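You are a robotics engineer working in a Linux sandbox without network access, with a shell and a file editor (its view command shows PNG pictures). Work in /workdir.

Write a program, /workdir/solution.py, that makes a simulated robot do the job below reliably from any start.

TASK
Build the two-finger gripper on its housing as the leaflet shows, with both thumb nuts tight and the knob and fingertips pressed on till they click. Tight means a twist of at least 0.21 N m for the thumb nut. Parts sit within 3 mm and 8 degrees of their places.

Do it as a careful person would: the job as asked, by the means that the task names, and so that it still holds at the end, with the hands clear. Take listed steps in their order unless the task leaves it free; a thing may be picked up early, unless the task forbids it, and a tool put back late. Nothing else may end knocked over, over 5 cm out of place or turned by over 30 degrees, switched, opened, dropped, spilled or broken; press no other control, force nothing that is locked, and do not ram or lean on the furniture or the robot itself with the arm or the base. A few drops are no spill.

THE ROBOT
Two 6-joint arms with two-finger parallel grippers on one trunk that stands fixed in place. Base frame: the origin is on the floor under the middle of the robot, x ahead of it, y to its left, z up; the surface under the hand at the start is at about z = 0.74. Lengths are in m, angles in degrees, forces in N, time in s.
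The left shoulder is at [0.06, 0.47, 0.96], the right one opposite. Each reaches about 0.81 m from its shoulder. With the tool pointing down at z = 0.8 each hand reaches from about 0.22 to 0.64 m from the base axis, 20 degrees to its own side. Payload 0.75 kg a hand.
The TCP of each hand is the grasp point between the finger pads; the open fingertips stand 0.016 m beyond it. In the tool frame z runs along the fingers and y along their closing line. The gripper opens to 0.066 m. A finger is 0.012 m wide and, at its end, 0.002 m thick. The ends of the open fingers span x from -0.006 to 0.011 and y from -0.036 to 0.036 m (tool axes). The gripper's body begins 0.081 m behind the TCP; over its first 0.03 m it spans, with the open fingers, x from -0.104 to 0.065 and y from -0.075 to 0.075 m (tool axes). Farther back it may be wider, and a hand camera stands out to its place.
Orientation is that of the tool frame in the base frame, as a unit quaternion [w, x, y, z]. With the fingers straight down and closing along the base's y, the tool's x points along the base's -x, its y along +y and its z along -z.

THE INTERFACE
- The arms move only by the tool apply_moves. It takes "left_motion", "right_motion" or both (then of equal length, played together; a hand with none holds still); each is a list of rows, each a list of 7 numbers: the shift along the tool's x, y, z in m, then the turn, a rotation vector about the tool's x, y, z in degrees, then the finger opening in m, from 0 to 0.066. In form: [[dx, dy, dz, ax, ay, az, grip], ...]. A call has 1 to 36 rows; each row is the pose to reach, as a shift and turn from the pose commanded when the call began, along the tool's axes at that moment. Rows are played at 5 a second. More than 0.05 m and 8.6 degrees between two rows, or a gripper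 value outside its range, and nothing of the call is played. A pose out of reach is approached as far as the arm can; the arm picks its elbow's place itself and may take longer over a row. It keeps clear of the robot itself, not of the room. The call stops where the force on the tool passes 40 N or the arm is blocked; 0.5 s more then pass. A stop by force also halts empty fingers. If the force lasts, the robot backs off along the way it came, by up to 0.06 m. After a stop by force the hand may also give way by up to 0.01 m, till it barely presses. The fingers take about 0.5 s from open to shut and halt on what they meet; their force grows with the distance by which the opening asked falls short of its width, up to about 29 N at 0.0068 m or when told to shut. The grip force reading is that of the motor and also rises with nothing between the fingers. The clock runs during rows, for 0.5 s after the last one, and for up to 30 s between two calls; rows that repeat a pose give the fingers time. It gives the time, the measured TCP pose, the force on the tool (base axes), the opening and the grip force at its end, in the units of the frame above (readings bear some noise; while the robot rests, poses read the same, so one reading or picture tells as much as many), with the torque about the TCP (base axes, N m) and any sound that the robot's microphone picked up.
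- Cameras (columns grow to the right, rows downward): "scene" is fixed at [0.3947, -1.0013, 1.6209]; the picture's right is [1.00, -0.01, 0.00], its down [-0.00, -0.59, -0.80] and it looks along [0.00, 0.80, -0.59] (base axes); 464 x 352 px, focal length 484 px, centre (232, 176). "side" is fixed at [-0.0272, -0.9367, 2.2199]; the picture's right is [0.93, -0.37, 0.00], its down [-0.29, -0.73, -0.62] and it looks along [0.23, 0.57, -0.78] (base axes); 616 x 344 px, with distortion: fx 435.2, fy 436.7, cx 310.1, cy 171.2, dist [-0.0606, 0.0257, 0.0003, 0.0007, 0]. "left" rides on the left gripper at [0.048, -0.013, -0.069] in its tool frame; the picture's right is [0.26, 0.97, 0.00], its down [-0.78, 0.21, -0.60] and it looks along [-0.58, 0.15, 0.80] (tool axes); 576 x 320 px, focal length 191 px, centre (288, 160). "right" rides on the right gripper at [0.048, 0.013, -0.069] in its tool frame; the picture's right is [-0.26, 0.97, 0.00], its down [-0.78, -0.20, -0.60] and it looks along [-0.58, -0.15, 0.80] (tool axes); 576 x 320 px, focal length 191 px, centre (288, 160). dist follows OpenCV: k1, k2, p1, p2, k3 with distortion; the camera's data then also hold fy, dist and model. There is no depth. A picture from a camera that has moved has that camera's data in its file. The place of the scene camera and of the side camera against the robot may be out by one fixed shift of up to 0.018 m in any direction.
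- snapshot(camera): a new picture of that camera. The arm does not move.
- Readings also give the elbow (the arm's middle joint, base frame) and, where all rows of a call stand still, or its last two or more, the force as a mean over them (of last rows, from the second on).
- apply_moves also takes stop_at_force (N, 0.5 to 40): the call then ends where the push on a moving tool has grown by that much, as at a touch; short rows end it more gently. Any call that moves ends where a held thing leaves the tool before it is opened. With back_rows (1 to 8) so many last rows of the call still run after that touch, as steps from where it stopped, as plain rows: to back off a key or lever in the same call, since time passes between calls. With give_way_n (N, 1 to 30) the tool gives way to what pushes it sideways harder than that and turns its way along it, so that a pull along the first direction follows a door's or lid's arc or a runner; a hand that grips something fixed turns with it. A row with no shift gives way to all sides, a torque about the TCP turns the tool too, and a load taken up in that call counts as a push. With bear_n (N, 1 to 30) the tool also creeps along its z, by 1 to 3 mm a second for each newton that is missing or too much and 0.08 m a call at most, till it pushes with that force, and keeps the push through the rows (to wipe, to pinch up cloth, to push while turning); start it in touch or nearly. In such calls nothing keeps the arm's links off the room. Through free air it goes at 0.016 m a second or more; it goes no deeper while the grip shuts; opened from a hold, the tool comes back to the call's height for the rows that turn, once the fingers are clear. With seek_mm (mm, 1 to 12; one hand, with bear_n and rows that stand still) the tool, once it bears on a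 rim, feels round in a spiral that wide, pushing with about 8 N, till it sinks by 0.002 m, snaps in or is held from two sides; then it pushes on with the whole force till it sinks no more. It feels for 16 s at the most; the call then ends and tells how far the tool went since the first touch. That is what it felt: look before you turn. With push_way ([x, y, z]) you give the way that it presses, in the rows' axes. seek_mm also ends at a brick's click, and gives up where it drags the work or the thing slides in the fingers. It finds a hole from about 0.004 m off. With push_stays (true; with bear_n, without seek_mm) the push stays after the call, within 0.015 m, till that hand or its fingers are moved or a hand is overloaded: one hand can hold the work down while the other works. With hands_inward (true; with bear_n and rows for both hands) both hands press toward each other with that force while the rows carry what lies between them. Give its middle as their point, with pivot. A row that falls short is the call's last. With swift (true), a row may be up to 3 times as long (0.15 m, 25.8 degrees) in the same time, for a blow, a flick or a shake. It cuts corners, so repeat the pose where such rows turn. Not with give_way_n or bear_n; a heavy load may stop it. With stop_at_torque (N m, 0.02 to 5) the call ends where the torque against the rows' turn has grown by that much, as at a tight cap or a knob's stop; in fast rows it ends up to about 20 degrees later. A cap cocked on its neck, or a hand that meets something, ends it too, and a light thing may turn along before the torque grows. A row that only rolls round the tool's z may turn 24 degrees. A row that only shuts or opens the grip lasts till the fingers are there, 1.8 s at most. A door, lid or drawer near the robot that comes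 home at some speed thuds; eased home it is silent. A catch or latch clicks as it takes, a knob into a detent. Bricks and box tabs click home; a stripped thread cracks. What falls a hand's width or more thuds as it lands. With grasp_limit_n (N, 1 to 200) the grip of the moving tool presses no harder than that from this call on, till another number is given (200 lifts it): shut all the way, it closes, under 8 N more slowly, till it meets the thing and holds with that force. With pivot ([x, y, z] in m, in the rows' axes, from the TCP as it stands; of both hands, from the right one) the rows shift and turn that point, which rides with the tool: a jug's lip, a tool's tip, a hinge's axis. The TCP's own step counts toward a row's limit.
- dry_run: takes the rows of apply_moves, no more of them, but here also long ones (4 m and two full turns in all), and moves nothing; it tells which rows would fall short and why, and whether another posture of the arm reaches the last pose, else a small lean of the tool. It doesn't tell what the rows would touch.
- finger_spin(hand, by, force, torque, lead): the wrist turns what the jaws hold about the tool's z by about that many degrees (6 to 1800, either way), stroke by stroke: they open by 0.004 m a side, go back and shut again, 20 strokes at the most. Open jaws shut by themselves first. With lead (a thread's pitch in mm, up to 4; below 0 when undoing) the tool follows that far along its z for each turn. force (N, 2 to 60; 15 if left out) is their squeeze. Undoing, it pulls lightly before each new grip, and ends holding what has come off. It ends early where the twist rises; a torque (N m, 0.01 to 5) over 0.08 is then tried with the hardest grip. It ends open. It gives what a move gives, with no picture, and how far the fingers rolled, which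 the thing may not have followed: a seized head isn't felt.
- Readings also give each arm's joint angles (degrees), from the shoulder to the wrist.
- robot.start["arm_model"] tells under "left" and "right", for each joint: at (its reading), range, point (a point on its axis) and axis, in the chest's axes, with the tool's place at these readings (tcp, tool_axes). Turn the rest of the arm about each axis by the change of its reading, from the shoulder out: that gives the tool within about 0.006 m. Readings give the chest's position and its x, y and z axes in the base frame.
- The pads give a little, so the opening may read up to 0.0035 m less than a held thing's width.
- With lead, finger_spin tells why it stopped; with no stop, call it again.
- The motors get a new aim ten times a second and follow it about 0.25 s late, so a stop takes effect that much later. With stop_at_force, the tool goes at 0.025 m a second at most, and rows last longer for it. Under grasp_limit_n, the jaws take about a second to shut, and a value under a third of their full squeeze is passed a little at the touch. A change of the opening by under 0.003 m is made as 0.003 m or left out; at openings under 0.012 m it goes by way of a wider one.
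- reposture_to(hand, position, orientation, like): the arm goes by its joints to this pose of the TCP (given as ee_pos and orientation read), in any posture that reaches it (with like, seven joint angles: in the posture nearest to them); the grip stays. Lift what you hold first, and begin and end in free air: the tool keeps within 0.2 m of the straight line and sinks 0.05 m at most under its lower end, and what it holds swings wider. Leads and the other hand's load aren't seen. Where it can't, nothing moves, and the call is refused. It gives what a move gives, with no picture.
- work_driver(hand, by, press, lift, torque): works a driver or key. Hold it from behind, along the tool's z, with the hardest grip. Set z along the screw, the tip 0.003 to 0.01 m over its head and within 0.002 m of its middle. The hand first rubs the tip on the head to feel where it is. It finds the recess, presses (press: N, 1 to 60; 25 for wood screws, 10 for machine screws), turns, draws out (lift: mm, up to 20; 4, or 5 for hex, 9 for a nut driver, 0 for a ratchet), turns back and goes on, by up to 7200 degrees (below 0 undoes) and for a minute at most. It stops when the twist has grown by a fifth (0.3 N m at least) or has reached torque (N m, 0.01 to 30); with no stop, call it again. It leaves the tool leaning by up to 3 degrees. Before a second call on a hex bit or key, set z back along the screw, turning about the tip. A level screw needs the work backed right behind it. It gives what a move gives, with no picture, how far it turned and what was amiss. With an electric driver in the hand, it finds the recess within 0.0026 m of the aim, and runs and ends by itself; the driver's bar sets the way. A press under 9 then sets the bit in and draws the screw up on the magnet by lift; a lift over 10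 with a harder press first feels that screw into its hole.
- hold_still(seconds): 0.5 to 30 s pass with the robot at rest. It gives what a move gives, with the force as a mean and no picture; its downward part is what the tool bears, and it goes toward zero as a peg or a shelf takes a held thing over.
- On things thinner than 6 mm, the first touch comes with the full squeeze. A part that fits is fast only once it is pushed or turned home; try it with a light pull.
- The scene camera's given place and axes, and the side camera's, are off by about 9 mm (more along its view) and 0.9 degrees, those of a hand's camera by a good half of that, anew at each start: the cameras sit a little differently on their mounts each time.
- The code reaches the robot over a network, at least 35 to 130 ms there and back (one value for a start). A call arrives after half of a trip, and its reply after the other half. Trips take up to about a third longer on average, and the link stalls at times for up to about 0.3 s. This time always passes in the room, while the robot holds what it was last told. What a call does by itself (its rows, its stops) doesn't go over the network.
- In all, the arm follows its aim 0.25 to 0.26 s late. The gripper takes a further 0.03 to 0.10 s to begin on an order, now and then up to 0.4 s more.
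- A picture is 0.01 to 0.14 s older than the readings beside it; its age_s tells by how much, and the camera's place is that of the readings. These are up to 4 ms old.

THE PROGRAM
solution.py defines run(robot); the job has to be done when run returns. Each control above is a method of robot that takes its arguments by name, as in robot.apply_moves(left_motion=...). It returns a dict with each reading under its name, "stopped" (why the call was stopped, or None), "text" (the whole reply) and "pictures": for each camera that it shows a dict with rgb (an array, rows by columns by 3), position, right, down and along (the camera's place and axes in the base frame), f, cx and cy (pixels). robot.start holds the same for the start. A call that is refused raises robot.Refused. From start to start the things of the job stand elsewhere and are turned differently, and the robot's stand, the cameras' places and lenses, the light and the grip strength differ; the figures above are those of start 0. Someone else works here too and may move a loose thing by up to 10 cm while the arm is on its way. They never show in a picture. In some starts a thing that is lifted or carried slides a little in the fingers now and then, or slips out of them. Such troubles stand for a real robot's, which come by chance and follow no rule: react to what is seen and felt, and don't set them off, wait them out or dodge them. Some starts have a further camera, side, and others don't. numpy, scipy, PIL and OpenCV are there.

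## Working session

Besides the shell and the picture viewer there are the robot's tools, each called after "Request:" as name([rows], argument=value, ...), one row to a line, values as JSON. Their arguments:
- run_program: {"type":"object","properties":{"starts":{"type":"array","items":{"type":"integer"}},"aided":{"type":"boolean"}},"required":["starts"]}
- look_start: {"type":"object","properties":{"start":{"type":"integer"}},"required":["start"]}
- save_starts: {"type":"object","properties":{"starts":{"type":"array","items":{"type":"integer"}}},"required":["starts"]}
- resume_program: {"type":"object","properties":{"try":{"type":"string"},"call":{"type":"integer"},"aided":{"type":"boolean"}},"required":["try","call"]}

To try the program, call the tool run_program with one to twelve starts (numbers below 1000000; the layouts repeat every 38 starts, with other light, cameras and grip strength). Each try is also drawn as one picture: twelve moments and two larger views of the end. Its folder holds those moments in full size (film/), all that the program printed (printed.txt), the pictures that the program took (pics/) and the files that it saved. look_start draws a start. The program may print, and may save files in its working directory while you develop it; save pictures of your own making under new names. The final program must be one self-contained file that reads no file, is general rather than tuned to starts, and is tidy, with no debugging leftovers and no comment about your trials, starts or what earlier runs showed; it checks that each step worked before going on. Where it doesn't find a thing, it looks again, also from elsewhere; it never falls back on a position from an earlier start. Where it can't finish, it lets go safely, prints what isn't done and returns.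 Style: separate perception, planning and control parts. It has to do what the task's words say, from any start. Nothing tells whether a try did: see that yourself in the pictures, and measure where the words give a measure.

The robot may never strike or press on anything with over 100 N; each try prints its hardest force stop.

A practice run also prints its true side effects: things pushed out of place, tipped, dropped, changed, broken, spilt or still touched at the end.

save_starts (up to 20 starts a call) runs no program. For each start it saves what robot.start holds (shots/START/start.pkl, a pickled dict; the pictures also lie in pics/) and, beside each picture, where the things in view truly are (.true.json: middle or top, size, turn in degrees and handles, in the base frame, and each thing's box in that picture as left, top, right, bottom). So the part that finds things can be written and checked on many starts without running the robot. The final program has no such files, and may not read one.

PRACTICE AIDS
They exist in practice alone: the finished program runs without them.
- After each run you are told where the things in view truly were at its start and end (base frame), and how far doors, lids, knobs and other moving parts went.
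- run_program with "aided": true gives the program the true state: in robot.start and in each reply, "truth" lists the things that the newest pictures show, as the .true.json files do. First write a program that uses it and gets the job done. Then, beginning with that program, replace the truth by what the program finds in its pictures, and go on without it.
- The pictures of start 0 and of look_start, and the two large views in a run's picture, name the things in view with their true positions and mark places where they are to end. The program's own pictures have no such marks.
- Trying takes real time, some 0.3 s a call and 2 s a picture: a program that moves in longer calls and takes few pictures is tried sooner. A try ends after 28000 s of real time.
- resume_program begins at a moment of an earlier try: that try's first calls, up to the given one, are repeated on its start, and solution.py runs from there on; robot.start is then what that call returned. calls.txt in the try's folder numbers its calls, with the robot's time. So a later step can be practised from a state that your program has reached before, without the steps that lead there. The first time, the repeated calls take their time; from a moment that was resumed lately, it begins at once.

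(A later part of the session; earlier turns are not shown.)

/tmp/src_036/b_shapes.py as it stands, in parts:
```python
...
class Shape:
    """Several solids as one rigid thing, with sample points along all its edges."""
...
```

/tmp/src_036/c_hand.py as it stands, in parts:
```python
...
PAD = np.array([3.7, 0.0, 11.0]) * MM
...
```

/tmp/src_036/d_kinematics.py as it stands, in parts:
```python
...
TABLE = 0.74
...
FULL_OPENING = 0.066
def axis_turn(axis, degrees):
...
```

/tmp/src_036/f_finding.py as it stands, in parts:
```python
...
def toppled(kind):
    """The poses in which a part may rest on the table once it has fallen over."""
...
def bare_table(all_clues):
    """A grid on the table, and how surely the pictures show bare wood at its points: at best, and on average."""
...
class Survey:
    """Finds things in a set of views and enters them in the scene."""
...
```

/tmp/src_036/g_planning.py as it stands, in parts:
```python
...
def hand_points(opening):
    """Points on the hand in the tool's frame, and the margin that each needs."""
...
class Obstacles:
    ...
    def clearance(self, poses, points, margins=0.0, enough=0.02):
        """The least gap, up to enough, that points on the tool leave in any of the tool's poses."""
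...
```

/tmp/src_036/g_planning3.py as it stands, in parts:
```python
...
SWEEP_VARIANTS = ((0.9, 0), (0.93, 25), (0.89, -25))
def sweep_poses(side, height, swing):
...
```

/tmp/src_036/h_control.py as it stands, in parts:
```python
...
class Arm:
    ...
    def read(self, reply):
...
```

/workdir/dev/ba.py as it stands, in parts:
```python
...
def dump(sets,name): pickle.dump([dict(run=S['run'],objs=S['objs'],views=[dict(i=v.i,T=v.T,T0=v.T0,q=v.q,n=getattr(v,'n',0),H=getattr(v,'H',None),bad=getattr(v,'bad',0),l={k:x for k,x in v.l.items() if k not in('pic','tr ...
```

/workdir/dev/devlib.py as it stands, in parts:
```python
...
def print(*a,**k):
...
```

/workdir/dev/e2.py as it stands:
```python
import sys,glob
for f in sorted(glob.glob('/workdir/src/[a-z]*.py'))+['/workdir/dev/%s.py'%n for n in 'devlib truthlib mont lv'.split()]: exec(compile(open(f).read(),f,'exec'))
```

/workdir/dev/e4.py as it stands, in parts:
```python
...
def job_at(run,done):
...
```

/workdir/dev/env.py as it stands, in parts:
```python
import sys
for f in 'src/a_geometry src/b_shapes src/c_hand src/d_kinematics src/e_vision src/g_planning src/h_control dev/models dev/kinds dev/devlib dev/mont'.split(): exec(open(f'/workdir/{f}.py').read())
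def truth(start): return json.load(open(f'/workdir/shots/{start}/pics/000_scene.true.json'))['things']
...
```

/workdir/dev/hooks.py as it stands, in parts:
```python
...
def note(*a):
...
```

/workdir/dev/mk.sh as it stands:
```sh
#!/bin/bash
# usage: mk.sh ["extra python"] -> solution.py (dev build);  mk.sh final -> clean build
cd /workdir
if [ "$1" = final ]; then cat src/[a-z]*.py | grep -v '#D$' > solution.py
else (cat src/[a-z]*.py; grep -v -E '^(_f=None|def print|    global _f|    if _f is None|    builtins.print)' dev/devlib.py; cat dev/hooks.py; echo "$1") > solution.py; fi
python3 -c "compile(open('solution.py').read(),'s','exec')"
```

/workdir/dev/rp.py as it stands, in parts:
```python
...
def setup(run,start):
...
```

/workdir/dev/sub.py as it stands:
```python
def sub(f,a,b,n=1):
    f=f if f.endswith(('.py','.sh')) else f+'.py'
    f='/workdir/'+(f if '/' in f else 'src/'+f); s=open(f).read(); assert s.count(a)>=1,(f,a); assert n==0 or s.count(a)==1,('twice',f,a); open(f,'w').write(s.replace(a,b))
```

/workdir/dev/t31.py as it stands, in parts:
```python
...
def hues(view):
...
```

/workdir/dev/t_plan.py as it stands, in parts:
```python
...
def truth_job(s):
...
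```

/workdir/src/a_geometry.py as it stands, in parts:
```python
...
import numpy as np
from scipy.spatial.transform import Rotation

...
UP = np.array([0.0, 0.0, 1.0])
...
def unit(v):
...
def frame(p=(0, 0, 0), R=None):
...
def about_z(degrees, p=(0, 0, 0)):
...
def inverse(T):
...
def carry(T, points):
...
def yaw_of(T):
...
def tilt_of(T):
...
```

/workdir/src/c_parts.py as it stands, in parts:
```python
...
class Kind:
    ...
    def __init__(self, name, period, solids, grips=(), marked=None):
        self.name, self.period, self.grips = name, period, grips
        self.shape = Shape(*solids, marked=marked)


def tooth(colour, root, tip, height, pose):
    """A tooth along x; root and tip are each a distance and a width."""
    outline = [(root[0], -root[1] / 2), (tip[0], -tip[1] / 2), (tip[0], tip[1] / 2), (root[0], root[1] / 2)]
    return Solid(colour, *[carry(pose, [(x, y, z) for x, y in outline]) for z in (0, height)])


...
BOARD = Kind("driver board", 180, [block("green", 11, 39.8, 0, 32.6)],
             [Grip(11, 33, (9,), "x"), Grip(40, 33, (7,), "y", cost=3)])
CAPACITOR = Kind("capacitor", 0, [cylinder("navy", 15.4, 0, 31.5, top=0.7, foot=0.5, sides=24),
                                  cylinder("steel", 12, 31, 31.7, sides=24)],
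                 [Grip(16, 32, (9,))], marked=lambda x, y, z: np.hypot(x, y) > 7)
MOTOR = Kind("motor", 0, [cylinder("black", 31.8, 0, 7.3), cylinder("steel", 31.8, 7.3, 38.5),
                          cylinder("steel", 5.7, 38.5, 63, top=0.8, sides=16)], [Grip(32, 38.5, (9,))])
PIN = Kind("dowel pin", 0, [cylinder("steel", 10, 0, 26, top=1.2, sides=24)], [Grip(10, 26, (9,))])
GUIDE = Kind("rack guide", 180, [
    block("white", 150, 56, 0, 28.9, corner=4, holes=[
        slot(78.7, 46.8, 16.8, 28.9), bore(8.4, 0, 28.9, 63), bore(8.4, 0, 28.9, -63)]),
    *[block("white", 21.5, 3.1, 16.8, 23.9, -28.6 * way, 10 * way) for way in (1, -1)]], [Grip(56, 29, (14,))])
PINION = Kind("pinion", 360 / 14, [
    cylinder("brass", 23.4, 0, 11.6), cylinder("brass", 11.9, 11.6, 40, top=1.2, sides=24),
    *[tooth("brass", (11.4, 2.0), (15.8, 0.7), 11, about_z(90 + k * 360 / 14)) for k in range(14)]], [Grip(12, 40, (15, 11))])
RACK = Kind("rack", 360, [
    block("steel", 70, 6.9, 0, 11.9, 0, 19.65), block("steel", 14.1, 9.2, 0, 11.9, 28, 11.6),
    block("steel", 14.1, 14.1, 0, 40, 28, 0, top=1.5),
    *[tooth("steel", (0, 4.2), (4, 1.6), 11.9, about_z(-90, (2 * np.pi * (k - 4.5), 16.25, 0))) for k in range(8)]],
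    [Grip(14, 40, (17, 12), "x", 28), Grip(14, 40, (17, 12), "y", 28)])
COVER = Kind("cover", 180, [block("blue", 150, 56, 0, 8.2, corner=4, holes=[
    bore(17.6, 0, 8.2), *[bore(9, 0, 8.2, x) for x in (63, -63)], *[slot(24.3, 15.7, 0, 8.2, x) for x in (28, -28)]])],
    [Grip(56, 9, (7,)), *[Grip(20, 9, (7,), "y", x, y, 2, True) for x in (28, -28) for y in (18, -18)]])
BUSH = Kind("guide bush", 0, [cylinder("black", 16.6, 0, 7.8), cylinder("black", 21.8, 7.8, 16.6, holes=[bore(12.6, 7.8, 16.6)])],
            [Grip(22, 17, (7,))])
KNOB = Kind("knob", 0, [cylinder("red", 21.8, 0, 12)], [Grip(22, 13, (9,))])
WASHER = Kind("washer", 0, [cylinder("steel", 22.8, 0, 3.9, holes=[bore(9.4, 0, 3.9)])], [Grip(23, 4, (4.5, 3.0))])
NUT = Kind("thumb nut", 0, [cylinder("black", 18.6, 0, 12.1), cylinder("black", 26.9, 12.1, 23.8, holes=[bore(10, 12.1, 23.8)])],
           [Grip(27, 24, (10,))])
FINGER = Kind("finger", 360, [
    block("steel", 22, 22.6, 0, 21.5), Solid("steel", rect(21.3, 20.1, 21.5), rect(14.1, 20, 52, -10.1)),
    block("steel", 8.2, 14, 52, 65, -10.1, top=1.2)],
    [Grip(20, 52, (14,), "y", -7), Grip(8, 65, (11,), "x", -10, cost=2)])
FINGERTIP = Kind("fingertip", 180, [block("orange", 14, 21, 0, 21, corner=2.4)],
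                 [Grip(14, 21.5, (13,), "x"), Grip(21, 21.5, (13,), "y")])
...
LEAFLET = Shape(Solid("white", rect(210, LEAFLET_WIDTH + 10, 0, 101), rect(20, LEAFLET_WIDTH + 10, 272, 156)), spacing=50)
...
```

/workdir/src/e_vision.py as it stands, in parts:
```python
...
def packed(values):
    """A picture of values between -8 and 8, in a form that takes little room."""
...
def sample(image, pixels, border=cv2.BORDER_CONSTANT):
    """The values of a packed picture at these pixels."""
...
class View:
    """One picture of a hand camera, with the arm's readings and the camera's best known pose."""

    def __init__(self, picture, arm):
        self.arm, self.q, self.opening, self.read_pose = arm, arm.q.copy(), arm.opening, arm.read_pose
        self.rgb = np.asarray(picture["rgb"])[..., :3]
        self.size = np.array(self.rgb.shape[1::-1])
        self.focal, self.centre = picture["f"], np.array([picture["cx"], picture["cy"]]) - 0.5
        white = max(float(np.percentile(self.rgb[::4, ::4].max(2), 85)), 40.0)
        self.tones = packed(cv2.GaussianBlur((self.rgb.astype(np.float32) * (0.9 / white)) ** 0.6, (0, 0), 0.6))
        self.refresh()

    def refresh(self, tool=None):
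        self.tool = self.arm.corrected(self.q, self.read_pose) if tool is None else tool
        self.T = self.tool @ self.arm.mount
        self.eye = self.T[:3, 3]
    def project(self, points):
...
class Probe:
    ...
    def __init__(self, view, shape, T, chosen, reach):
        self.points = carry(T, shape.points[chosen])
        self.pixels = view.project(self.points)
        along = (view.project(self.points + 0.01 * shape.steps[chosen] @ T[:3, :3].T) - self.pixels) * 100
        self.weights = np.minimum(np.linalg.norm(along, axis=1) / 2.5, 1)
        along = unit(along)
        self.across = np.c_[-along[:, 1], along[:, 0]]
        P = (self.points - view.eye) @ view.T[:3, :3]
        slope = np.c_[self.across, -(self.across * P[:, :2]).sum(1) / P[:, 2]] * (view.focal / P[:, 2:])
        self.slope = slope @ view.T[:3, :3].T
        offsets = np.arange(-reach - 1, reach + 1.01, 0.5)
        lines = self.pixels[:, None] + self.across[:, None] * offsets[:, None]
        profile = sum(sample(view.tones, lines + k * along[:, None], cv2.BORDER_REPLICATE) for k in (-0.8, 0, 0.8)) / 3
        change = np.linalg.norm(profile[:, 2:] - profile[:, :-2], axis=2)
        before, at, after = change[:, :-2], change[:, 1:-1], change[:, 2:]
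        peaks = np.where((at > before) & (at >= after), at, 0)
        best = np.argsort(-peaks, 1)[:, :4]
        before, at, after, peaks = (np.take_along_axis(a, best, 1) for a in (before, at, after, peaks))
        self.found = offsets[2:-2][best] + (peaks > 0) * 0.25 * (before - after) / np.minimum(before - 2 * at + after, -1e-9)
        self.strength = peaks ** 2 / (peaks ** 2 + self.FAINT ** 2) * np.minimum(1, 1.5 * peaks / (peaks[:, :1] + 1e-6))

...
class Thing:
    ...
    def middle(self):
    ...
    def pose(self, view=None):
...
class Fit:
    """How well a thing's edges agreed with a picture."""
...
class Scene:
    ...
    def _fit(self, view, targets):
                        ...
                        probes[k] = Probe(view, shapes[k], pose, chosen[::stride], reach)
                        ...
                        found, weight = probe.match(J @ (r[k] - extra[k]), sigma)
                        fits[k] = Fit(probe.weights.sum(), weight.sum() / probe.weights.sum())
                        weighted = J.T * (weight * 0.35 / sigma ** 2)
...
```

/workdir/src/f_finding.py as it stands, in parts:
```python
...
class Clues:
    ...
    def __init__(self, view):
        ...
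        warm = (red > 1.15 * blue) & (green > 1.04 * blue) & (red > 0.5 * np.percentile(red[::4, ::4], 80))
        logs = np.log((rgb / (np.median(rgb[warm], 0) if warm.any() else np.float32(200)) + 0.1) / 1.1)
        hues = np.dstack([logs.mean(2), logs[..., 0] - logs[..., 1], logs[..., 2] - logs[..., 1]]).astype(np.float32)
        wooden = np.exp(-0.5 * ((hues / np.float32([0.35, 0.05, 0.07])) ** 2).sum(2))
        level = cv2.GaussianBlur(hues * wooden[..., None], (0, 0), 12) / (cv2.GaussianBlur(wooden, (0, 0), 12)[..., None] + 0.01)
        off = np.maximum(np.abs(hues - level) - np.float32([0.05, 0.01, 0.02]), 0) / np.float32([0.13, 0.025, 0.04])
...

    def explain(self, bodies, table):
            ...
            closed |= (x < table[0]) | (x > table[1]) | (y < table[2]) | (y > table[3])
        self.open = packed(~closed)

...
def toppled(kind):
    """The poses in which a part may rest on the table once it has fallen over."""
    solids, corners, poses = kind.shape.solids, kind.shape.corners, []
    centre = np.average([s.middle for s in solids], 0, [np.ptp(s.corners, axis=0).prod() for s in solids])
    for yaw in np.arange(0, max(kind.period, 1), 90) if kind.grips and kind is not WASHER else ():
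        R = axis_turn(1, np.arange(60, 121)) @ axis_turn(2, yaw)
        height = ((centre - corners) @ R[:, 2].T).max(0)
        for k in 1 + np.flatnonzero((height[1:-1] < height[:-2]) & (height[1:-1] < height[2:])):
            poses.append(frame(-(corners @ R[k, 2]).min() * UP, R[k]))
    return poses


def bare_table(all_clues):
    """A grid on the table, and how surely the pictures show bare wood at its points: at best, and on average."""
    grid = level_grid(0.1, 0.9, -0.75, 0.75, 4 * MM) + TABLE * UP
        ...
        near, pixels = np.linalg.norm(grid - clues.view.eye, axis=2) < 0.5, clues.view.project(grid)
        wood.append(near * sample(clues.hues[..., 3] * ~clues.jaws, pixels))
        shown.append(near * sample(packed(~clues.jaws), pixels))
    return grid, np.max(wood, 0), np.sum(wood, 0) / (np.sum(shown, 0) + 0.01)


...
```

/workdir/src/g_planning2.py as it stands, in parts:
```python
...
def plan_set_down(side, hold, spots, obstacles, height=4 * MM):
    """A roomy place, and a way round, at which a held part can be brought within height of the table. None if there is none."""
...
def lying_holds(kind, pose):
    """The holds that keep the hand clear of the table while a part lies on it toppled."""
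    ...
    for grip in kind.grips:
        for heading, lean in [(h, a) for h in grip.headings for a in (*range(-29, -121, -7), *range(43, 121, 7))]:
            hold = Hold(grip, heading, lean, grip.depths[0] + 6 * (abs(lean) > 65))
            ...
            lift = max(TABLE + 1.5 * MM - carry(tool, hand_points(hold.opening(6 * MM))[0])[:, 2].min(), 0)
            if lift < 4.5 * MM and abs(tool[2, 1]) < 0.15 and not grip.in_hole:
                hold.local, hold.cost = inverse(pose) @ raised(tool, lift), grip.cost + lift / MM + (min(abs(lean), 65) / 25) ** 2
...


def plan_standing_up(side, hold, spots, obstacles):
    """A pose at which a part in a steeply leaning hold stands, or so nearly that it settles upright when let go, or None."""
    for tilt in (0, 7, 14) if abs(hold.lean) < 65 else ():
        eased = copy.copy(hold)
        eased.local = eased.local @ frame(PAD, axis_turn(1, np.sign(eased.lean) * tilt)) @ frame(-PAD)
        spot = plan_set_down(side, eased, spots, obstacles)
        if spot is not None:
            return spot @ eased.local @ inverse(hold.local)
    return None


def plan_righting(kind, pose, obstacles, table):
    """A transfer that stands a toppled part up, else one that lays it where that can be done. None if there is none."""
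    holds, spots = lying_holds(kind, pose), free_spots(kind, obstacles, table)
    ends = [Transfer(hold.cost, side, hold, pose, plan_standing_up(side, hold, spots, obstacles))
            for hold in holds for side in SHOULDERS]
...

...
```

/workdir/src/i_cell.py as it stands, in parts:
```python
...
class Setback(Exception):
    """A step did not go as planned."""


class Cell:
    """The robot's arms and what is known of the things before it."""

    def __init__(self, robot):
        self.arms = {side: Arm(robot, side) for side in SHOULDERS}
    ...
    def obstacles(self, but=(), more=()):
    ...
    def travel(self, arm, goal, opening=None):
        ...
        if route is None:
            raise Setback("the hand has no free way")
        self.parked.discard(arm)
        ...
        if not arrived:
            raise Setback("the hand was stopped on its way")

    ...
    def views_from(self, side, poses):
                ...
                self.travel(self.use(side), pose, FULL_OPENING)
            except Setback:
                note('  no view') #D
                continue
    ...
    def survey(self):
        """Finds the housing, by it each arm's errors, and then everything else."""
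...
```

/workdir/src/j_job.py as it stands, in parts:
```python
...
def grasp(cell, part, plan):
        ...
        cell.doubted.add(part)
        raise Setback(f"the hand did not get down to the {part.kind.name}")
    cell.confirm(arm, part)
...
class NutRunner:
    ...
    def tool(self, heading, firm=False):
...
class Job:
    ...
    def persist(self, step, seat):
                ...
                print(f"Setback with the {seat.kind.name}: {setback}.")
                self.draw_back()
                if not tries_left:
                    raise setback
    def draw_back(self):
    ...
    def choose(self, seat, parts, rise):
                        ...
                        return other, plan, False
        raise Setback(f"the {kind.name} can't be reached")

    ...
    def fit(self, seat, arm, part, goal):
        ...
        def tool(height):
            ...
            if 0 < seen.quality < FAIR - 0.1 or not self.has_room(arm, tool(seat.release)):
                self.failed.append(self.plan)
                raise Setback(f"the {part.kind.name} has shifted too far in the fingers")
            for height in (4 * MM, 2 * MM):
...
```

```bash
cd /workdir; cat > /tmp/ed2.py <<'E'
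exec(open('dev/sub.py').read())
sub('e_vision','''** 0.6, (0, 0), 0.6))
        self.refresh()
''','''** 0.6, (0, 0), 0.6))
        self.glare = packed(cv2.erode((self.rgb.min(2) > 243).astype(np.uint8), np.ones((3, 3))))
        self.refresh()
''')
sub('e_vision','''    """One picture of a hand camera, with the arm's readings and the camera's best known pose."""
''','''    """One picture of a hand camera, with the arm's readings and the camera's best known pose.

    Where the picture is blown out to white, an edge that fails to show counts for less.
    """

    GLARE_DISCOUNT = 0.7
''')
sub('e_vision','''        along = unit(along)
        self.across''','''        self.seen = self.weights @ (1 - View.GLARE_DISCOUNT * sample(view.glare, self.pixels[None])[0])
        along = unit(along)
        self.across''')
sub('e_vision','Fit(probe.weights.sum(), weight.sum() / probe.weights.sum())','Fit(probe.seen, min(weight.sum() / probe.seen, 1))')
sub('f_finding','''        logs = np.log((rgb / (np.median(rgb[warm], 0) if warm.any() else np.float32(200)) + 0.1) / 1.1)
''','''        wood = np.median(rgb[warm], 0) if warm.any() else np.float32([200, 200, 200])
        self.glare = (view.glare > 0) & (wood[0] > 248)
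        logs = np.log((rgb / wood + 0.1) / 1.1)
''')
sub('f_finding','''        wooden = np.exp(-0.5 * ((hues / np.float32([0.35, 0.05, 0.07])) ** 2).sum(2))
''','''        wooden = np.maximum(np.exp(-0.5 * ((hues / np.float32([0.35, 0.05, 0.07])) ** 2).sum(2)), self.glare)
''')
sub('f_finding','self.open = packed(~closed)','self.open = packed(~closed * (1 - View.GLARE_DISCOUNT * self.glare))')
sub('f_finding','''        wood.append(near * sample(clues.hues[..., 3] * ~clues.jaws, pixels))
        shown.append(near * sample(packed(~clues.jaws), pixels))
''','''        telling = ~clues.jaws & ~clues.glare
        wood.append(near * sample(clues.hues[..., 3] * telling, pixels))
        shown.append(near * sample(packed(telling), pixels))
''')
E
python3 /tmp/ed2.py; cat > dev/t_glare.py <<'E'
exec(open('/workdir/dev/rp.py').read().split("if __name__")[0])
run,st=sys.argv[1],int(sys.argv[2]); job,pics=setup(run,st); cell=job.cell; t0=time.time()
class Stop(Exception): pass
SV=[]
def vo(self,point,d,count,sides=None):
    if self.surveyed: builtins.print('  closer look at',point[:2].round(3)); return []
    return old(self,point,d,count,sides)
old=Cell.views_of; Cell.views_of=vo
oi=Cell.identify
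def ident(self,survey,region): SV.append(survey); oi(self,survey,region); return True
Cell.identify=ident
Survey.add=lambda self,views,o=Survey.add:o(self,views) if views else None
cell.survey()
builtins.print('t',time.time()-t0,np.round(job.scene.table,3),job.scene.fixtures[1][1][:2,3],yaw_of(job.scene.fixtures[1][1]))
builtins.print('; '.join('%s %s'%(t.kind.name,'LOST' if t.lost else (t.middle()[:2]*1e3).round()) for t in job.scene.things if t.lost or t.kind in(PIN,FINGER,RACK)))
E
timeout 570 python3 dev/t_glare.py 036_start37 37 2>&1 | cut -c1-300; cat /tmp/plan_a.txt
```

```text
  find pinion 31 e0.38 c0.46 [ 594.44 -366.44] 0 e0.07 c-0.02 [481.8   32.36]
  find rack 41 e0.37 c0.48 [ 614.88 -153.49] 41 e0.43 c0.37 [ 360.62 -380.04]
  find rack 41 e0.37 c0.48 [ 614.88 -153.49] 41 e0.43 c0.37 [ 360.62 -380.04]
  find finger 38 e0.37 c0.48 [555.69  52.41] 34 e0.21 c0.93 [706.89  89.37]
  find finger 38 e0.37 c0.48 [555.69  52.41] 34 e0.21 c0.93 [706.89  89.37]
  closer look at [ 0.59 -0.37]
  again pinion 32 e0.41 c0.52 [ 594.01 -366.23] True
  closer look at [ 0.61 -0.15]
  again rack 42 e0.38 c0.48 [ 614.55 -153.78] True
  closer look at [0.71 0.06]
  again rack 40 e0.24 c0.94 [707.76  64.12] True
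  enter rack 0.42 0.35/135 0.43/112 0.45/95 0.44/70 0.54/73 0.46/55
  closer look at [ 0.36 -0.38]
  again rack 16 e0.25 c0.27 [ 352.31 -378.34] False
  closer look at [0.56 0.05]
  again finger 38 e0.37 c0.49 [555.7   52.18] True
  closer look at [0.71 0.09]
  again finger 34 e0.21 c0.93 [707.94  88.82] False
  enter finger 0.35 0.27/101 0.37/99 0.37/70 0.44/56 0.37/47 0.43/54
  closer look at [0.71 0.06]
  again finger 34 e0.21 c0.93 [707.46  88.9 ] False
  enter finger 0.35 0.27/101 0.37/99 0.37/70 0.43/56 0.38/47 0.42/55
  closer look at [ 0.71 -0.2 ]
  again finger 19 e0.26 c0.52 [ 708.98 -205.18] False
t 427.4996666908264 [ 0.22  0.8  -0.66  0.64] [ 0.76 -0.67] -8.0
rack [ 616. -154.]; rack [ 358. -380.]; finger [555.  52.]; finger [ 709. -205.]; dowel pin [353. 338.]; dowel pin [ 462. -325.]
28 14s  board l43 c18; Nl22:88
29 13s mv cover l22/0/0 c15; mv e bush l22 c7; finger r36 c14
30 4s  board l22 c13
31 13s el pin r-22 c17; rack r36 c12; mv cover l8 c8; Nr15:88
32 7s 
33 7s gertip l43 c21; mv gertip r36/-10/-10 c24
34 10s mv motor r29 c9; mv rack r29/15/0 c22; gertip l36 c12
35 12s 
36 9s E; mv e bush l22 c4; gertip l29 c14
37 14s mv cover l0/5/0 c16; Nl22:88; mv finger l22/-5/0 c7
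```

```bash
cd /workdir; cat > dev/t_glare2.py <<'E'
exec(open('/workdir/dev/rp.py').read().split("if __name__")[0])
run,st=sys.argv[1],int(sys.argv[2]); job,pics=setup(run,st); cell=job.cell; t0=time.time()
class Stop(Exception): pass
def ident(self,survey,region):
    pickle.dump(([(c.view.name,c.view.tool) for c in survey.clues],[(a.offsets,a.flex,a.mount) for a in cell.arms.values()],cell.housing.local,cell.scene.P),open('/tmp/sv_%d.pkl'%st,'wb'))
    grid,best,mean=bare_table(survey.clues)
    gl=np.max([ (np.linalg.norm(grid-c.view.eye,axis=2)<0.5)*sample(packed(c.glare),c.view.project(grid)) for c in survey.clues],0)
    cv2.imwrite('v/m.png',cv2.resize(np.vstack([m[::-1,::-1] for m in (best,mean,gl)])*255,None,fx=2,fy=2)); raise Stop
Cell.identify=ident
try: cell.survey()
except Stop: pass
builtins.print('t',time.time()-t0,np.round(job.scene.table,3),job.scene.fixtures[1][1][:2,3],yaw_of(job.scene.fixtures[1][1]))
E
timeout 570 python3 dev/t_glare2.py 036_start37 37 2>&1 | cut -c1-300; uptime; ps aux --sort=-%cpu | head -4 | cut -c1-150
```

```text
[ WARN:0@10.352] global loadsave.cpp:1063 imwrite_ Unsupported depth image for selected encoder is fallbacked to CV_8U.
t 10.005256652832031 [ 0.22  0.8  -0.66  0.64] [ 0.76 -0.67] -8.0
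 15:53:00 up 17:29,  0 users,  load average: 0.78, 0.94, 0.90
USER       PID %CPU %MEM    VSZ   RSS TTY      STAT START   TIME COMMAND
root      3352  0.7  0.0      0     0 ?        I    01:50   6:40 [kdamond.0]
root         1  0.5  0.3  67396 14756 ?        S<Ll Dec23   5:45 /process_api --firecracker-init --addr 0.0.0.0:2024 --max-ws-buffer-size 32768 --bloc
```

View /workdir/v/m.png

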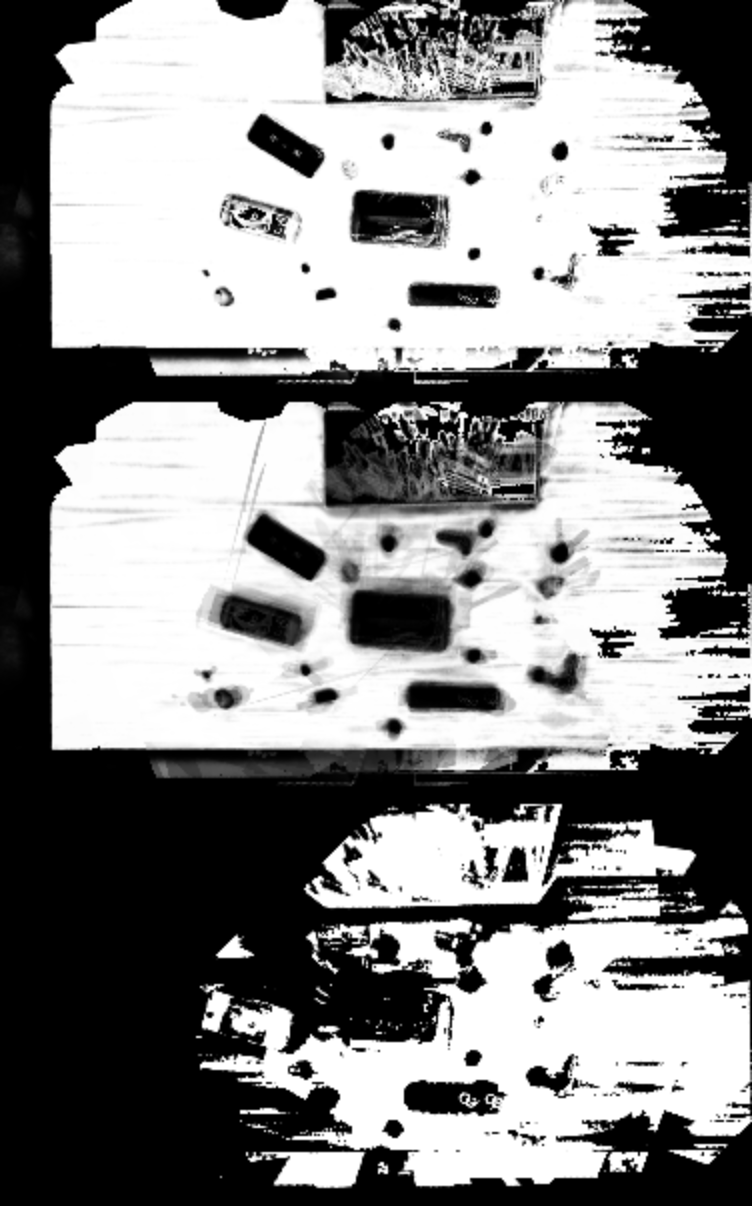

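```bash
cd /workdir; cat > /tmp/ed3.py <<'E'
exec(open('dev/sub.py').read())
sub('f_finding','''        telling = ~clues.jaws & ~clues.glare
''','''        telling = ~clues.jaws & (cv2.dilate(clues.glare.astype(np.uint8), np.ones((11, 11))) == 0)
''')
sub('f_finding','''    return grid, np.max(wood, 0), np.sum(wood, 0) / (np.sum(shown, 0) + 0.01)
''','''    shown = np.sum(shown, 0)
    return grid, np.where(shown > 0.5, np.max(wood, 0), 0.5), (np.sum(wood, 0) + 0.005) / (shown + 0.01)
''')
sub('f_finding','''    """A grid on the table, and how surely the pictures show bare wood at its points: at best, and on average."""''','''    """A grid on the table, and how surely the pictures show bare wood at its points, at best and on average; 0.5 if unseen."""''')
E
python3 /tmp/ed3.py; timeout 570 python3 dev/t_glare2.py 036_start37 37 2>&1 | cut -c1-300; cp v/m.png /tmp/m37.png; for s in 28 29 30 31 32 33 34 35 36; do timeout 570 python3 dev/t_glare2.py 036_start$s $s 2>&1 | grep -v WARN | cut -c1-300; done; cp /tmp/m37.png v/m.png
```

```text
[ WARN:0@9.740] global loadsave.cpp:1063 imwrite_ Unsupported depth image for selected encoder is fallbacked to CV_8U.
t 9.47068452835083 [ 0.22  0.8  -0.74  0.64] [ 0.7  -0.11] 1.0
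t 9.375113487243652 [ 0.22  0.8  -0.64  0.74] [0.68 0.03] 1.0
t 10.112752199172974 [ 0.26  0.8  -0.74  0.59] [ 0.73 -0.06] 2.0
t 9.825783491134644 [ 0.17  0.8  -0.74  0.64] [ 0.63 -0.02] 7.0
t 10.095336437225342 [ 0.22  0.8  -0.74  0.64] [ 0.67 -0.01] -2.0
t 12.313841581344604 [ 0.2   0.8  -0.69  0.69] [0.62 0.03] 10.0
t 10.015398025512695 [ 0.2  0.8 -0.7  0.7] [0.65 0.01] -5.0
t 9.566270351409912 [ 0.2   0.8  -0.64  0.74] [0.62 0.07] 2.0
t 9.752684831619263 [ 0.2   0.8  -0.54  0.74] [0.63 0.15] -4.0
t 10.427120685577393 [ 0.17  0.8  -0.65  0.74] [0.64 0.11] -7.0
```

```bash
cd /workdir; (for s in 37 32 34 36; do echo "== $s"; timeout 900 python3 dev/t_glare.py 036_start$s $s 2>&1 | cut -c1-300; done > /tmp/glare.txt &) ; cat dev/t_right.py; cat dev/topple.py; sed -n 22,60p src/b_shapes.py
```

```text
src=open('/workdir/dev/t_plan.py').read()
exec(src[:src.index('def simulate')])
import collections
KS=[BOARD,PIN,RACK,CAPACITOR,FINGERTIP,FINGER,MOTOR,BUSH,PINION,NUT,KNOB]
for k in KS: print(k.name,[(round(tilt_of(T)),round(yaw_of(inverse(T)))) for T in toppled(k)])
res=collections.defaultdict(list); t0=time.time()
for s in range(0,28,2):
    job=truth_job(s); sc=job.scene; c=job.cell; rng=np.random.default_rng(s)
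    for kind in KS:
        part=[t for t in sc.things if t.kind is kind][0]; old=part.local
        if not toppled(kind): continue
        rest=toppled(kind)[rng.integers(len(toppled(kind)))]
        for _ in range(50):
            P=about_z(rng.uniform(0,360),np.r_[old[:2,3]+rng.normal(0,.015,2),TABLE])@rest
            if c.obstacles([part]).level_distance(carry(P,kind.shape.points)[:,:2]).min()>.002: break
        part.local=P
        plan=plan_righting(kind,P,c.obstacles([part]),sc.table)
        two=plan and tilt_of(plan.goal)>45
        if two: part.local=plan.goal; p2=plan_righting(kind,plan.goal,c.obstacles([part]),sc.table); two=2 if p2 and tilt_of(p2.goal)<45 else 1
        res[kind.name].append("2" if two==2 else "x" if two else "+" if plan else "-")
        part.local=old
for k,v in res.items(): print('%14s'%k,''.join(v))
print(time.time()-t0)
ALLK=[BOARD,PIN,FINGER,MOTOR,CAPACITOR,FINGERTIP,FINGER,MOTOR,PIN,CAPACITOR,BOARD,WASHER]
def run(robot):
    robot=Counting(robot); job=Job(Cell(robot)); cell=job.cell; s=int(os.getcwd().split('start')[-1]); t0=time.time()
    START[0]=dict(robot.start,pictures={k:dict(p,rgb=None) for k,p in robot.start['pictures'].items()}); pickle.dump(START[0],open('start.pkl','wb'))
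    cell.survey(); rng=np.random.default_rng(s)
    for n in range(NK):
        kind=KS[(s+n*len(KS)//NK)%len(KS)]; seat=copy.copy([x for x in SEATS if x.kind is kind][0]); seat.on=None; part=[t for t in job.scene.things if t.kind is kind][0]
        note('TEST',kind.name)
        try:
            cell.find_lost((kind,))
            job.plan=plan=plan_removal(kind,part.pose(),job.spots(part),cell.obstacles([part])); arm=take(cell,part,plan)
            spot=plan.goal@inverse(part.local); cell.travel(arm,raised(spot,HOVER))
            opts=[raised(spot,0)@frame(PAD,axis_turn(ax,a))@frame(-PAD) for ax,a in ((1,45),(1,-45),(0,40),(0,-40))]
            opts=[raised(T,TABLE+8*MM-carry(T,cell.outline(arm)[0])[:,2].min()) for T in opts]
            opts=[T for T in opts if reachable(arm.side,T,.005) and reachable(arm.side,raised(T,.03)) and cell.obstacles().clearance(T,*cell.outline(arm))>3*MM]
            if kind is WASHER: opts=[raised(spot,.02)]
            if not opts: note('RESULT',kind.name,'no tipping pose'); job.put_away(arm,part); continue
            T=opts[rng.integers(len(opts))]; cell.travel(arm,raised(T,.03)); arm.glide(T); P=part.pose()
            arm.set_grip(FULL_OPENING); job.scene.put(part,None,P,spread(1,1)); part.lost=True; cell.rise(arm,.05); checkpoint(job)
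            def step(seat):
                cell.find_lost((kind,HOUSING,HOLDER))
                for arm in cell.arms.values():
                    if cell.held(arm): job.put_away(arm,cell.held(arm))
                if part.lost: raise Setback('not found')
                note('  FOUND tilt %.0f'%tilt_of(part.pose()),part.middle()*1e3)
                p,job.plan,direct=job.choose(seat,[part],seat.entry+16*MM)
                note('  PLAN',p.kind.name,job.plan.side,job.plan.hold.lean,direct)
                if tilt_of(part.pose())>30 or kind is WASHER:
                    arm=take(cell,p,job.plan)
                    job.put_away(arm,p) if direct else set_down(cell,arm,p,job.plan.goal)
                    if p is not part or tilt_of(part.pose())>30: note('  LAID',part.middle()*1e3); return step(seat)
            job.persist(step,seat); note('RESULT',kind.name,'ok',part.middle()*1e3,'tilt %.0f'%tilt_of(part.pose()))
        except Exception as e:
            import traceback; note(traceback.format_exc()[-600:]) if not isinstance(e,Setback) else 0; note('RESULT',kind.name,'FAILED',e); job.withdraw()
    job.withdraw(); note('END real %.0f s'%(time.time()-t0))
class Solid:
    """A convex body lofted through rings of points from the bottom up, with its colour and its holes."""

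    def __init__(self, colour, *rings, holes=()):
        self.colour = colour
        self.rings = np.array(rings, float) * MM
        self.holes = holes
        a, b = self.rings[:-1], self.rings[1:]
        self.sides = unit(cross(np.roll(b, -1, 1) - a, b - np.roll(a, -1, 1)))
        self.caps = [sign * unit(cross(r, np.roll(r, -1, 0)).sum(0))
                     for sign, r in ((-1, self.rings[0]), (1, self.rings[-1]))]
        self.corners = self.rings.reshape(-1, 3)
        self.middle = (self.corners.min(0) + self.corners.max(0)) / 2
        self.radius = np.linalg.norm(self.corners - self.middle, axis=1).max()
        self.normals = np.vstack([self.sides.reshape(-1, 3)] + self.caps)
        self.offsets = (self.corners @ self.normals.T).max(0)

    def moved(self, T):
        return Solid(self.colour, *carry(T, self.rings) / MM, holes=[hole.moved(T) for hole in self.holes])

    def edges(self, hollow=False):
        """Both ends of each edge and the outward normals of the faces that meet in it."""
        rings, count = self.rings, self.rings.shape[1]
        sides = -self.sides if hollow else self.sides
        faces = np.concatenate([np.tile(self.caps[0], (1, count, 1)), sides, np.tile(self.caps[1], (1, count, 1))])
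        level = rings, np.roll(rings, -1, 1), faces[:-1], faces[1:]
        rising = rings[:-1], rings[1:], sides, np.roll(sides, 1, 1)
        return [np.vstack([a.reshape(-1, 3), b.reshape(-1, 3)]) for a, b in zip(level, rising)]

    def span(self, origin, ways, grow=0.0):
        """Where the rays origin + t * ways enter and leave the body, and the face that they enter by."""
        rate = ways @ self.normals.T
        rate[np.abs(rate) < 1e-12] = 1e-12
        t = (self.offsets + grow - self.normals @ origin) / rate
        entries = np.where(rate < 0, t, -np.inf)
        return entries.max(1), np.where(rate > 0, t, np.inf).min(1), entries.argmax(1)


class Shape:
```

```bash
cd /workdir; cat > /tmp/ed4.py <<'E'
exec(open('dev/sub.py').read())
sub('f_finding','''    solids, corners, poses = kind.shape.solids, kind.shape.corners, []
    centre = np.average([s.middle for s in solids], 0, [np.ptp(s.corners, axis=0).prod() for s in solids])
    for yaw in np.arange(0, max(kind.period, 1), 90) if kind.grips and kind is not WASHER else ():
        R = axis_turn(1, np.arange(60, 121)) @ axis_turn(2, yaw)
        height = ((centre - corners) @ R[:, 2].T).max(0)
        for k in 1 + np.flatnonzero((height[1:-1] < height[:-2]) & (height[1:-1] < height[2:])):
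            poses.append(frame(-(corners @ R[k, 2]).min() * UP, R[k]))
    return poses
''','''    if not kind.grips or kind is WASHER:
        return []
    solids, corners = kind.shape.solids, kind.shape.corners
    centre = np.average([s.middle for s in solids], 0, [np.ptp(s.corners, axis=0).prod() for s in solids])
    R = axis_turn(1, np.arange(55, 136))[:, None] @ axis_turn(2, np.arange(kind.period) if kind.period > 90 else [0])
    height = (R[..., 2, :] @ (centre - corners).T).max(-1)
    stable = height == minimum_filter(height, (13, 31), mode=("nearest", "wrap"))
    return [frame(-(corners @ way[2]).min() * UP, way) for way in R[1:-1][stable[1:-1]]]
''')
sub('a_geometry','from scipy.spatial','from scipy.ndimage import minimum_filter\nfrom scipy.spatial')
E
python3 /tmp/ed4.py; python3 - <<'E'
exec(open('/workdir/dev/e4.py').read())
for k in [BOARD,PIN,RACK,CAPACITOR,FINGERTIP,FINGER,MOTOR,BUSH,PINION,NUT,KNOB,GUIDE,COVER]:
    t0=time.time(); P=toppled(k); builtins.print(k.name,[(round(tilt_of(T)),round(np.degrees(np.arctan2(T[2,1],-T[2,0]))),round(carry(T,k.shape.middle)[2]*1e3,1)) for T in P],'%.2f'%(time.time()-t0))
E
cat /tmp/glare.txt
```

```text
driver board [(90, 0, np.float64(5.5)), (90, 90, np.float64(19.9))] 0.00
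dowel pin [(90, 0, np.float64(5.0))] 0.00
rack [(90, 0, np.float64(35.0)), (90, 111, np.float64(6.6)), (121, -90, np.float64(8.7))] 0.02
capacitor [(90, 0, np.float64(7.7))] 0.00
fingertip [(90, 0, np.float64(7.0)), (90, 90, np.float64(10.5))] 0.00
finger [(83, 180, np.float64(11.8)), (92, 90, np.float64(10.9)), (92, -90, np.float64(10.9)), (112, 0, np.float64(9.0))] 0.01
motor [(90, 0, np.float64(16.0))] 0.00
guide bush [(72, 0, np.float64(10.6)), (90, 0, np.float64(10.9))] 0.00
pinion [(109, 0, np.float64(11.8))] 0.00
thumb nut [(71, 0, np.float64(12.7)), (90, 0, np.float64(13.5))] 0.00
knob [(90, 0, np.float64(10.9))] 0.00
rack guide [(90, 0, np.float64(75.0)), (90, 90, np.float64(28.0))] 0.00
cover [(90, 0, np.float64(75.0)), (90, 90, np.float64(28.0))] 0.00
== 37
```

```bash
cd /workdir; cat > /tmp/ed5.py <<'E'
exec(open('dev/sub.py').read())
sub('g_planning2','(*range(-29, -121, -7), *range(43, 121, 7))','(*range(-29, -151, -7), *range(43, 151, 7))')
sub('g_planning2','abs(tool[2, 1]) < 0.15','abs(tool[2, 1]) < 0.42')
E
python3 /tmp/ed5.py; cat > dev/t_rack.py <<'E'
src=open('/workdir/dev/t_plan.py').read()
exec(src[:src.index('def simulate')])
job=truth_job(32); sc=job.scene; c=job.cell; sc.fixtures[1:]=[(LEAFLET,about_z(10,[0.62,0.03,TABLE]))]
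part=[t for t in sc.things if t.kind is RACK][0]
for rest in toppled(RACK):
  for place in ((0.758,-0.257),(0.5,-0.42)):
    o=''; t0=time.time()
    for yaw in range(0,360,60):
        P=about_z(yaw,[*place,TABLE])@frame(-np.r_[carry(rest,RACK.shape.middle)[:2],0])@rest; part.local=P
        plan=plan_righting(RACK,P,c.obstacles([part]),sc.table)
        two=plan and tilt_of(plan.goal)>45
        if two: part.local=plan.goal; p2=plan_righting(RACK,plan.goal,c.obstacles([part]),sc.table); two=2 if p2 and tilt_of(p2.goal)<45 else 1
        o+=("2" if two==2 else "x" if two else "+" if plan else "-")+(str(plan.hold.lean) if plan else '')+' '
    builtins.print(round(tilt_of(rest)),len(lying_holds(RACK,P)),place,o,'%.0f'%(time.time()-t0),flush=True)
E
timeout 560 python3 dev/t_rack.py; cat /tmp/glare.txt
```

```text
90 28 (0.758, -0.257) - - - - - -  14
90 28 (0.5, -0.42) +64 +57 +64 2-92 +-43 +-43  17
90 26 (0.758, -0.257) - - - - - -  14
90 26 (0.5, -0.42) +64 +57 +57 +57 +57 +57  14
121 24 (0.758, -0.257) - - - - - -  12
121 24 (0.5, -0.42) - - - - - -  11
== 37
```

```bash
cd /workdir; cat > /tmp/ed6.py <<'E'
exec(open('dev/sub.py').read())
sub('c_parts','''        self.shape = Shape(*solids, marked=marked)

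''','''        self.shape = Shape(*solids, marked=marked)
        self.centre = np.average([s.middle for s in solids], 0, [np.ptp(s.corners, axis=0).prod() for s in solids])

    def centre_height(self, R):
        """How high the centre of mass lies when the thing touches the table in these orientations."""
        return (R[..., 2, :] @ (self.centre - self.shape.corners).T).max(-1)

''')
sub('f_finding','''    solids, corners = kind.shape.solids, kind.shape.corners
    centre = np.average([s.middle for s in solids], 0, [np.ptp(s.corners, axis=0).prod() for s in solids])
''','')
sub('f_finding','height = (R[..., 2, :] @ (centre - corners).T).max(-1)','height = kind.centre_height(R)')
sub('f_finding','frame(-(corners @ way[2]).min() * UP, way)','frame(-(kind.shape.corners @ way[2]).min() * UP, way)')
sub('g_planning2','''def plan_standing_up(side, hold, spots, obstacles):''','''def plan_standing_up(kind, side, hold, spots, obstacles):''')
sub('g_planning2','''    for tilt in (0, 7, 14) if abs(hold.lean) < 65 else ():
        eased = copy.copy(hold)
        eased.local = eased.local @ frame(PAD, axis_turn(1, np.sign(eased.lean) * tilt)) @ frame(-PAD)
        spot = plan_set_down(side, eased, spots, obstacles)
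        if spot is not None:
            return spot @ eased.local @ inverse(hold.local)
    return None
''','''    def rocked(tilt):
        return hold.local @ frame(PAD, axis_turn(1, np.sign(hold.lean) * tilt)) @ frame(-PAD) @ inverse(hold.local)

    for tilt in range(0, 43, 7):
        lower, higher = (kind.centre_height(rocked(1.25 * tilt + more)[:3, :3]) for more in (0, 1))
        if abs(hold.lean) - tilt < 58 and lower < higher:
            eased = copy.copy(hold)
            eased.local = rocked(tilt) @ hold.local
            spot = plan_set_down(side, eased, spots, obstacles)
            if spot is not None:
                return spot @ rocked(tilt)
    return None
''')
sub('g_planning2','plan_standing_up(side, hold, spots, obstacles))','plan_standing_up(kind, side, hold, spots, obstacles))')
E
python3 /tmp/ed6.py; sed -i 's/for place in ((0.758,-0.257),(0.5,-0.42))/for place in ((0.5,-0.42),)/; s/+(str(plan.hold.lean) if plan else .., *)+/+XX+/' dev/t_rack.py; sed -i "s/(str(plan.hold.lean) if plan else '')/('%d\/%d'%(plan.hold.lean,tilt_of(plan.goal)) if plan else '')/" dev/t_rack.py; timeout 560 python3 dev/t_rack.py; cat /tmp/glare.txt
```

```text
90 28 (0.5, -0.42) +57/0 +57/0 +-57/7 +-78/35 +-43/0 +-43/0  45
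90 26 (0.5, -0.42) +57/0 +57/0 +57/0 +57/0 +57/0 +57/0  41
121 24 (0.5, -0.42) +92/34 +85/27 +-78/35 +-78/35 +92/34 +85/27  41
== 37
  find pinion 31 e0.38 c0.46 [ 594.44 -366.44] 0 e0.07 c-0.02 [481.8   32.36]
  find rack 41 e0.37 c0.48 [ 614.88 -153.49] 41 e0.43 c0.37 [ 360.62 -380.04]
  find rack 41 e0.37 c0.48 [ 614.88 -153.49] 41 e0.43 c0.37 [ 360.62 -380.04]
  find finger 38 e0.37 c0.48 [555.69  52.41] 13 e0.45 c0.26 [474.97 299.77]
  find finger 38 e0.37 c0.48 [555.69  52.41] 13 e0.45 c0.26 [474.97 299.77]
  closer look at [ 0.59 -0.37]
  again pinion 32 e0.41 c0.52 [ 594.01 -366.23] True
  closer look at [ 0.61 -0.15]
  again rack 42 e0.38 c0.48 [ 614.55 -153.78] True
  closer look at [ 0.36 -0.38]
  again rack 16 e0.25 c0.27 [ 352.31 -378.34] False
  closer look at [0.56 0.05]
  again finger 38 e0.37 c0.49 [555.46  52.18] True
  closer look at [ 0.53 -0.35]
  again finger 18 e0.35 c0.07 [ 524.74 -346.62] False
t 293.39528465270996 [ 0.22  0.8  -0.74  0.64] [ 0.7  -0.11] 1.0
rack [ 616. -154.]; rack [ 358. -380.]; finger [556.  52.]; finger [ 526. -347.]; dowel pin [353. 338.]; dowel pin [ 463. -325.]
== 32
```

```bash
cd /workdir; cat > /tmp/ed7.py <<'E'
exec(open('dev/sub.py').read())
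sub('i_cell','''    """A step did not go as planned."""

''','''    """A step did not go as planned."""


class Blocked(Setback):
    """The hand could not go where a plan wanted it."""

''')
sub('i_cell','raise Setback("the hand has no free way")','raise Blocked("the hand has no free way")')
sub('i_cell','raise Setback("the hand was stopped on its way")','raise Blocked("the hand was stopped on its way")')
sub('i_cell','''            except Setback:
                note('  no view')''','''            except Blocked:
                note('  no view')''')
sub('j_job','raise Setback(f"the hand did not get down to','raise Blocked(f"the hand did not get down to')
sub('j_job','''                self.draw_back()
                if not''','''                if isinstance(setback, Blocked) and self.plan:
                    self.failed.append(self.plan)
                self.draw_back()
                if not''')
sub('j_job','''                self.failed.append(self.plan)
                raise Setback(f"the {part.kind.name} has shifted''','''                raise Blocked(f"the {part.kind.name} has shifted''')
sub('j_job','''            self.failed.append(self.plan)
            raise Setback(f"the {part.kind.name} did not go in")''','''            raise Blocked(f"the {part.kind.name} did not go in")''')
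sub('j_job','''            self.failed.append(self.plan)
            raise Setback(f"the {part.kind.name} did not click")''','''            raise Blocked(f"the {part.kind.name} did not click")''')
sub('i_cell','"""The hand could not go where a plan wanted it."""','"""A setback that the same plan would likely meet again."""')
sub('j_job','''        raise Setback(f"the {kind.name} can't be reached")''','''        cell.doubted.update(parts + fallen)
        raise Setback(f"the {kind.name} can't be reached")''')
E
python3 /tmp/ed7.py; dev/mk.sh; python3 dev/lint.py all | grep -v "unused local"; python3 - <<'E'
exec(open('/workdir/dev/e4.py').read())
job=job_at('035_start26',0); c=job.cell; c.surveyed=False
for t in c.scene.things: t.lost=True
c.scene.fixtures[1:]=[]
for h,s in SWEEP_VARIANTS: builtins.print([round(c.obstacles().clearance(p,*hand_points(FULL_OPENING))*1e3) for p in sweep_poses('left',h,s)])
E
cat /tmp/glare.txt | tail -n +18
```

```text
unused __getattr__
unused json
unused overlay
unknown attrs ['AIM', 'DOUBT', 'FAINT', 'GAP', 'GLARE_DISCOUNT', 'JOINT_DOUBT', 'JOINT_DRIFT', 'JOINT_FLEX', 'SCALES', 'STIFFNESS', 'TIGHT', 'TREMOR', 'TREMOR_TRAVEL', '_getframe', 'apply_moves', 'as_matrix', 'as_quat', 'as_rotvec', 'cache', 'co_name', 'exists', 'f_code', 'format_exc', 'from_matrix', 'from_quat', 'path', 'print', 'process_time', 'product', 'reposture_to', 'snapshot', 'stdout', 'time']
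[20, 20, 20, 20, 20, 20, 20, 20, 20, 20, 20, 20, 20]
[20, 20, 20, 20, 20, 20, 20, 20, 20, 20, 20, 20, 20]
[20, 20, 20, 20, 20, 20, 20, 20, 20, 20, 20, 20, 20]
rack [ 616. -154.]; rack [ 358. -380.]; finger [556.  52.]; finger [ 526. -347.]; dowel pin [353. 338.]; dowel pin [ 463. -325.]
== 32
```

```bash
pkill -f t_glare; sleep 1; pkill -f t_glare; sleep 1; pkill -f t_glare; sleep 1; pkill -f t_glare; cd /workdir; rm -rf /tmp/src_040; cp -r src /tmp/src_040; df -h /workdir | tail -1; ps aux | grep -c t_glare
```

```text
/dev/vda        252G   11G   71G  14% /
1
```

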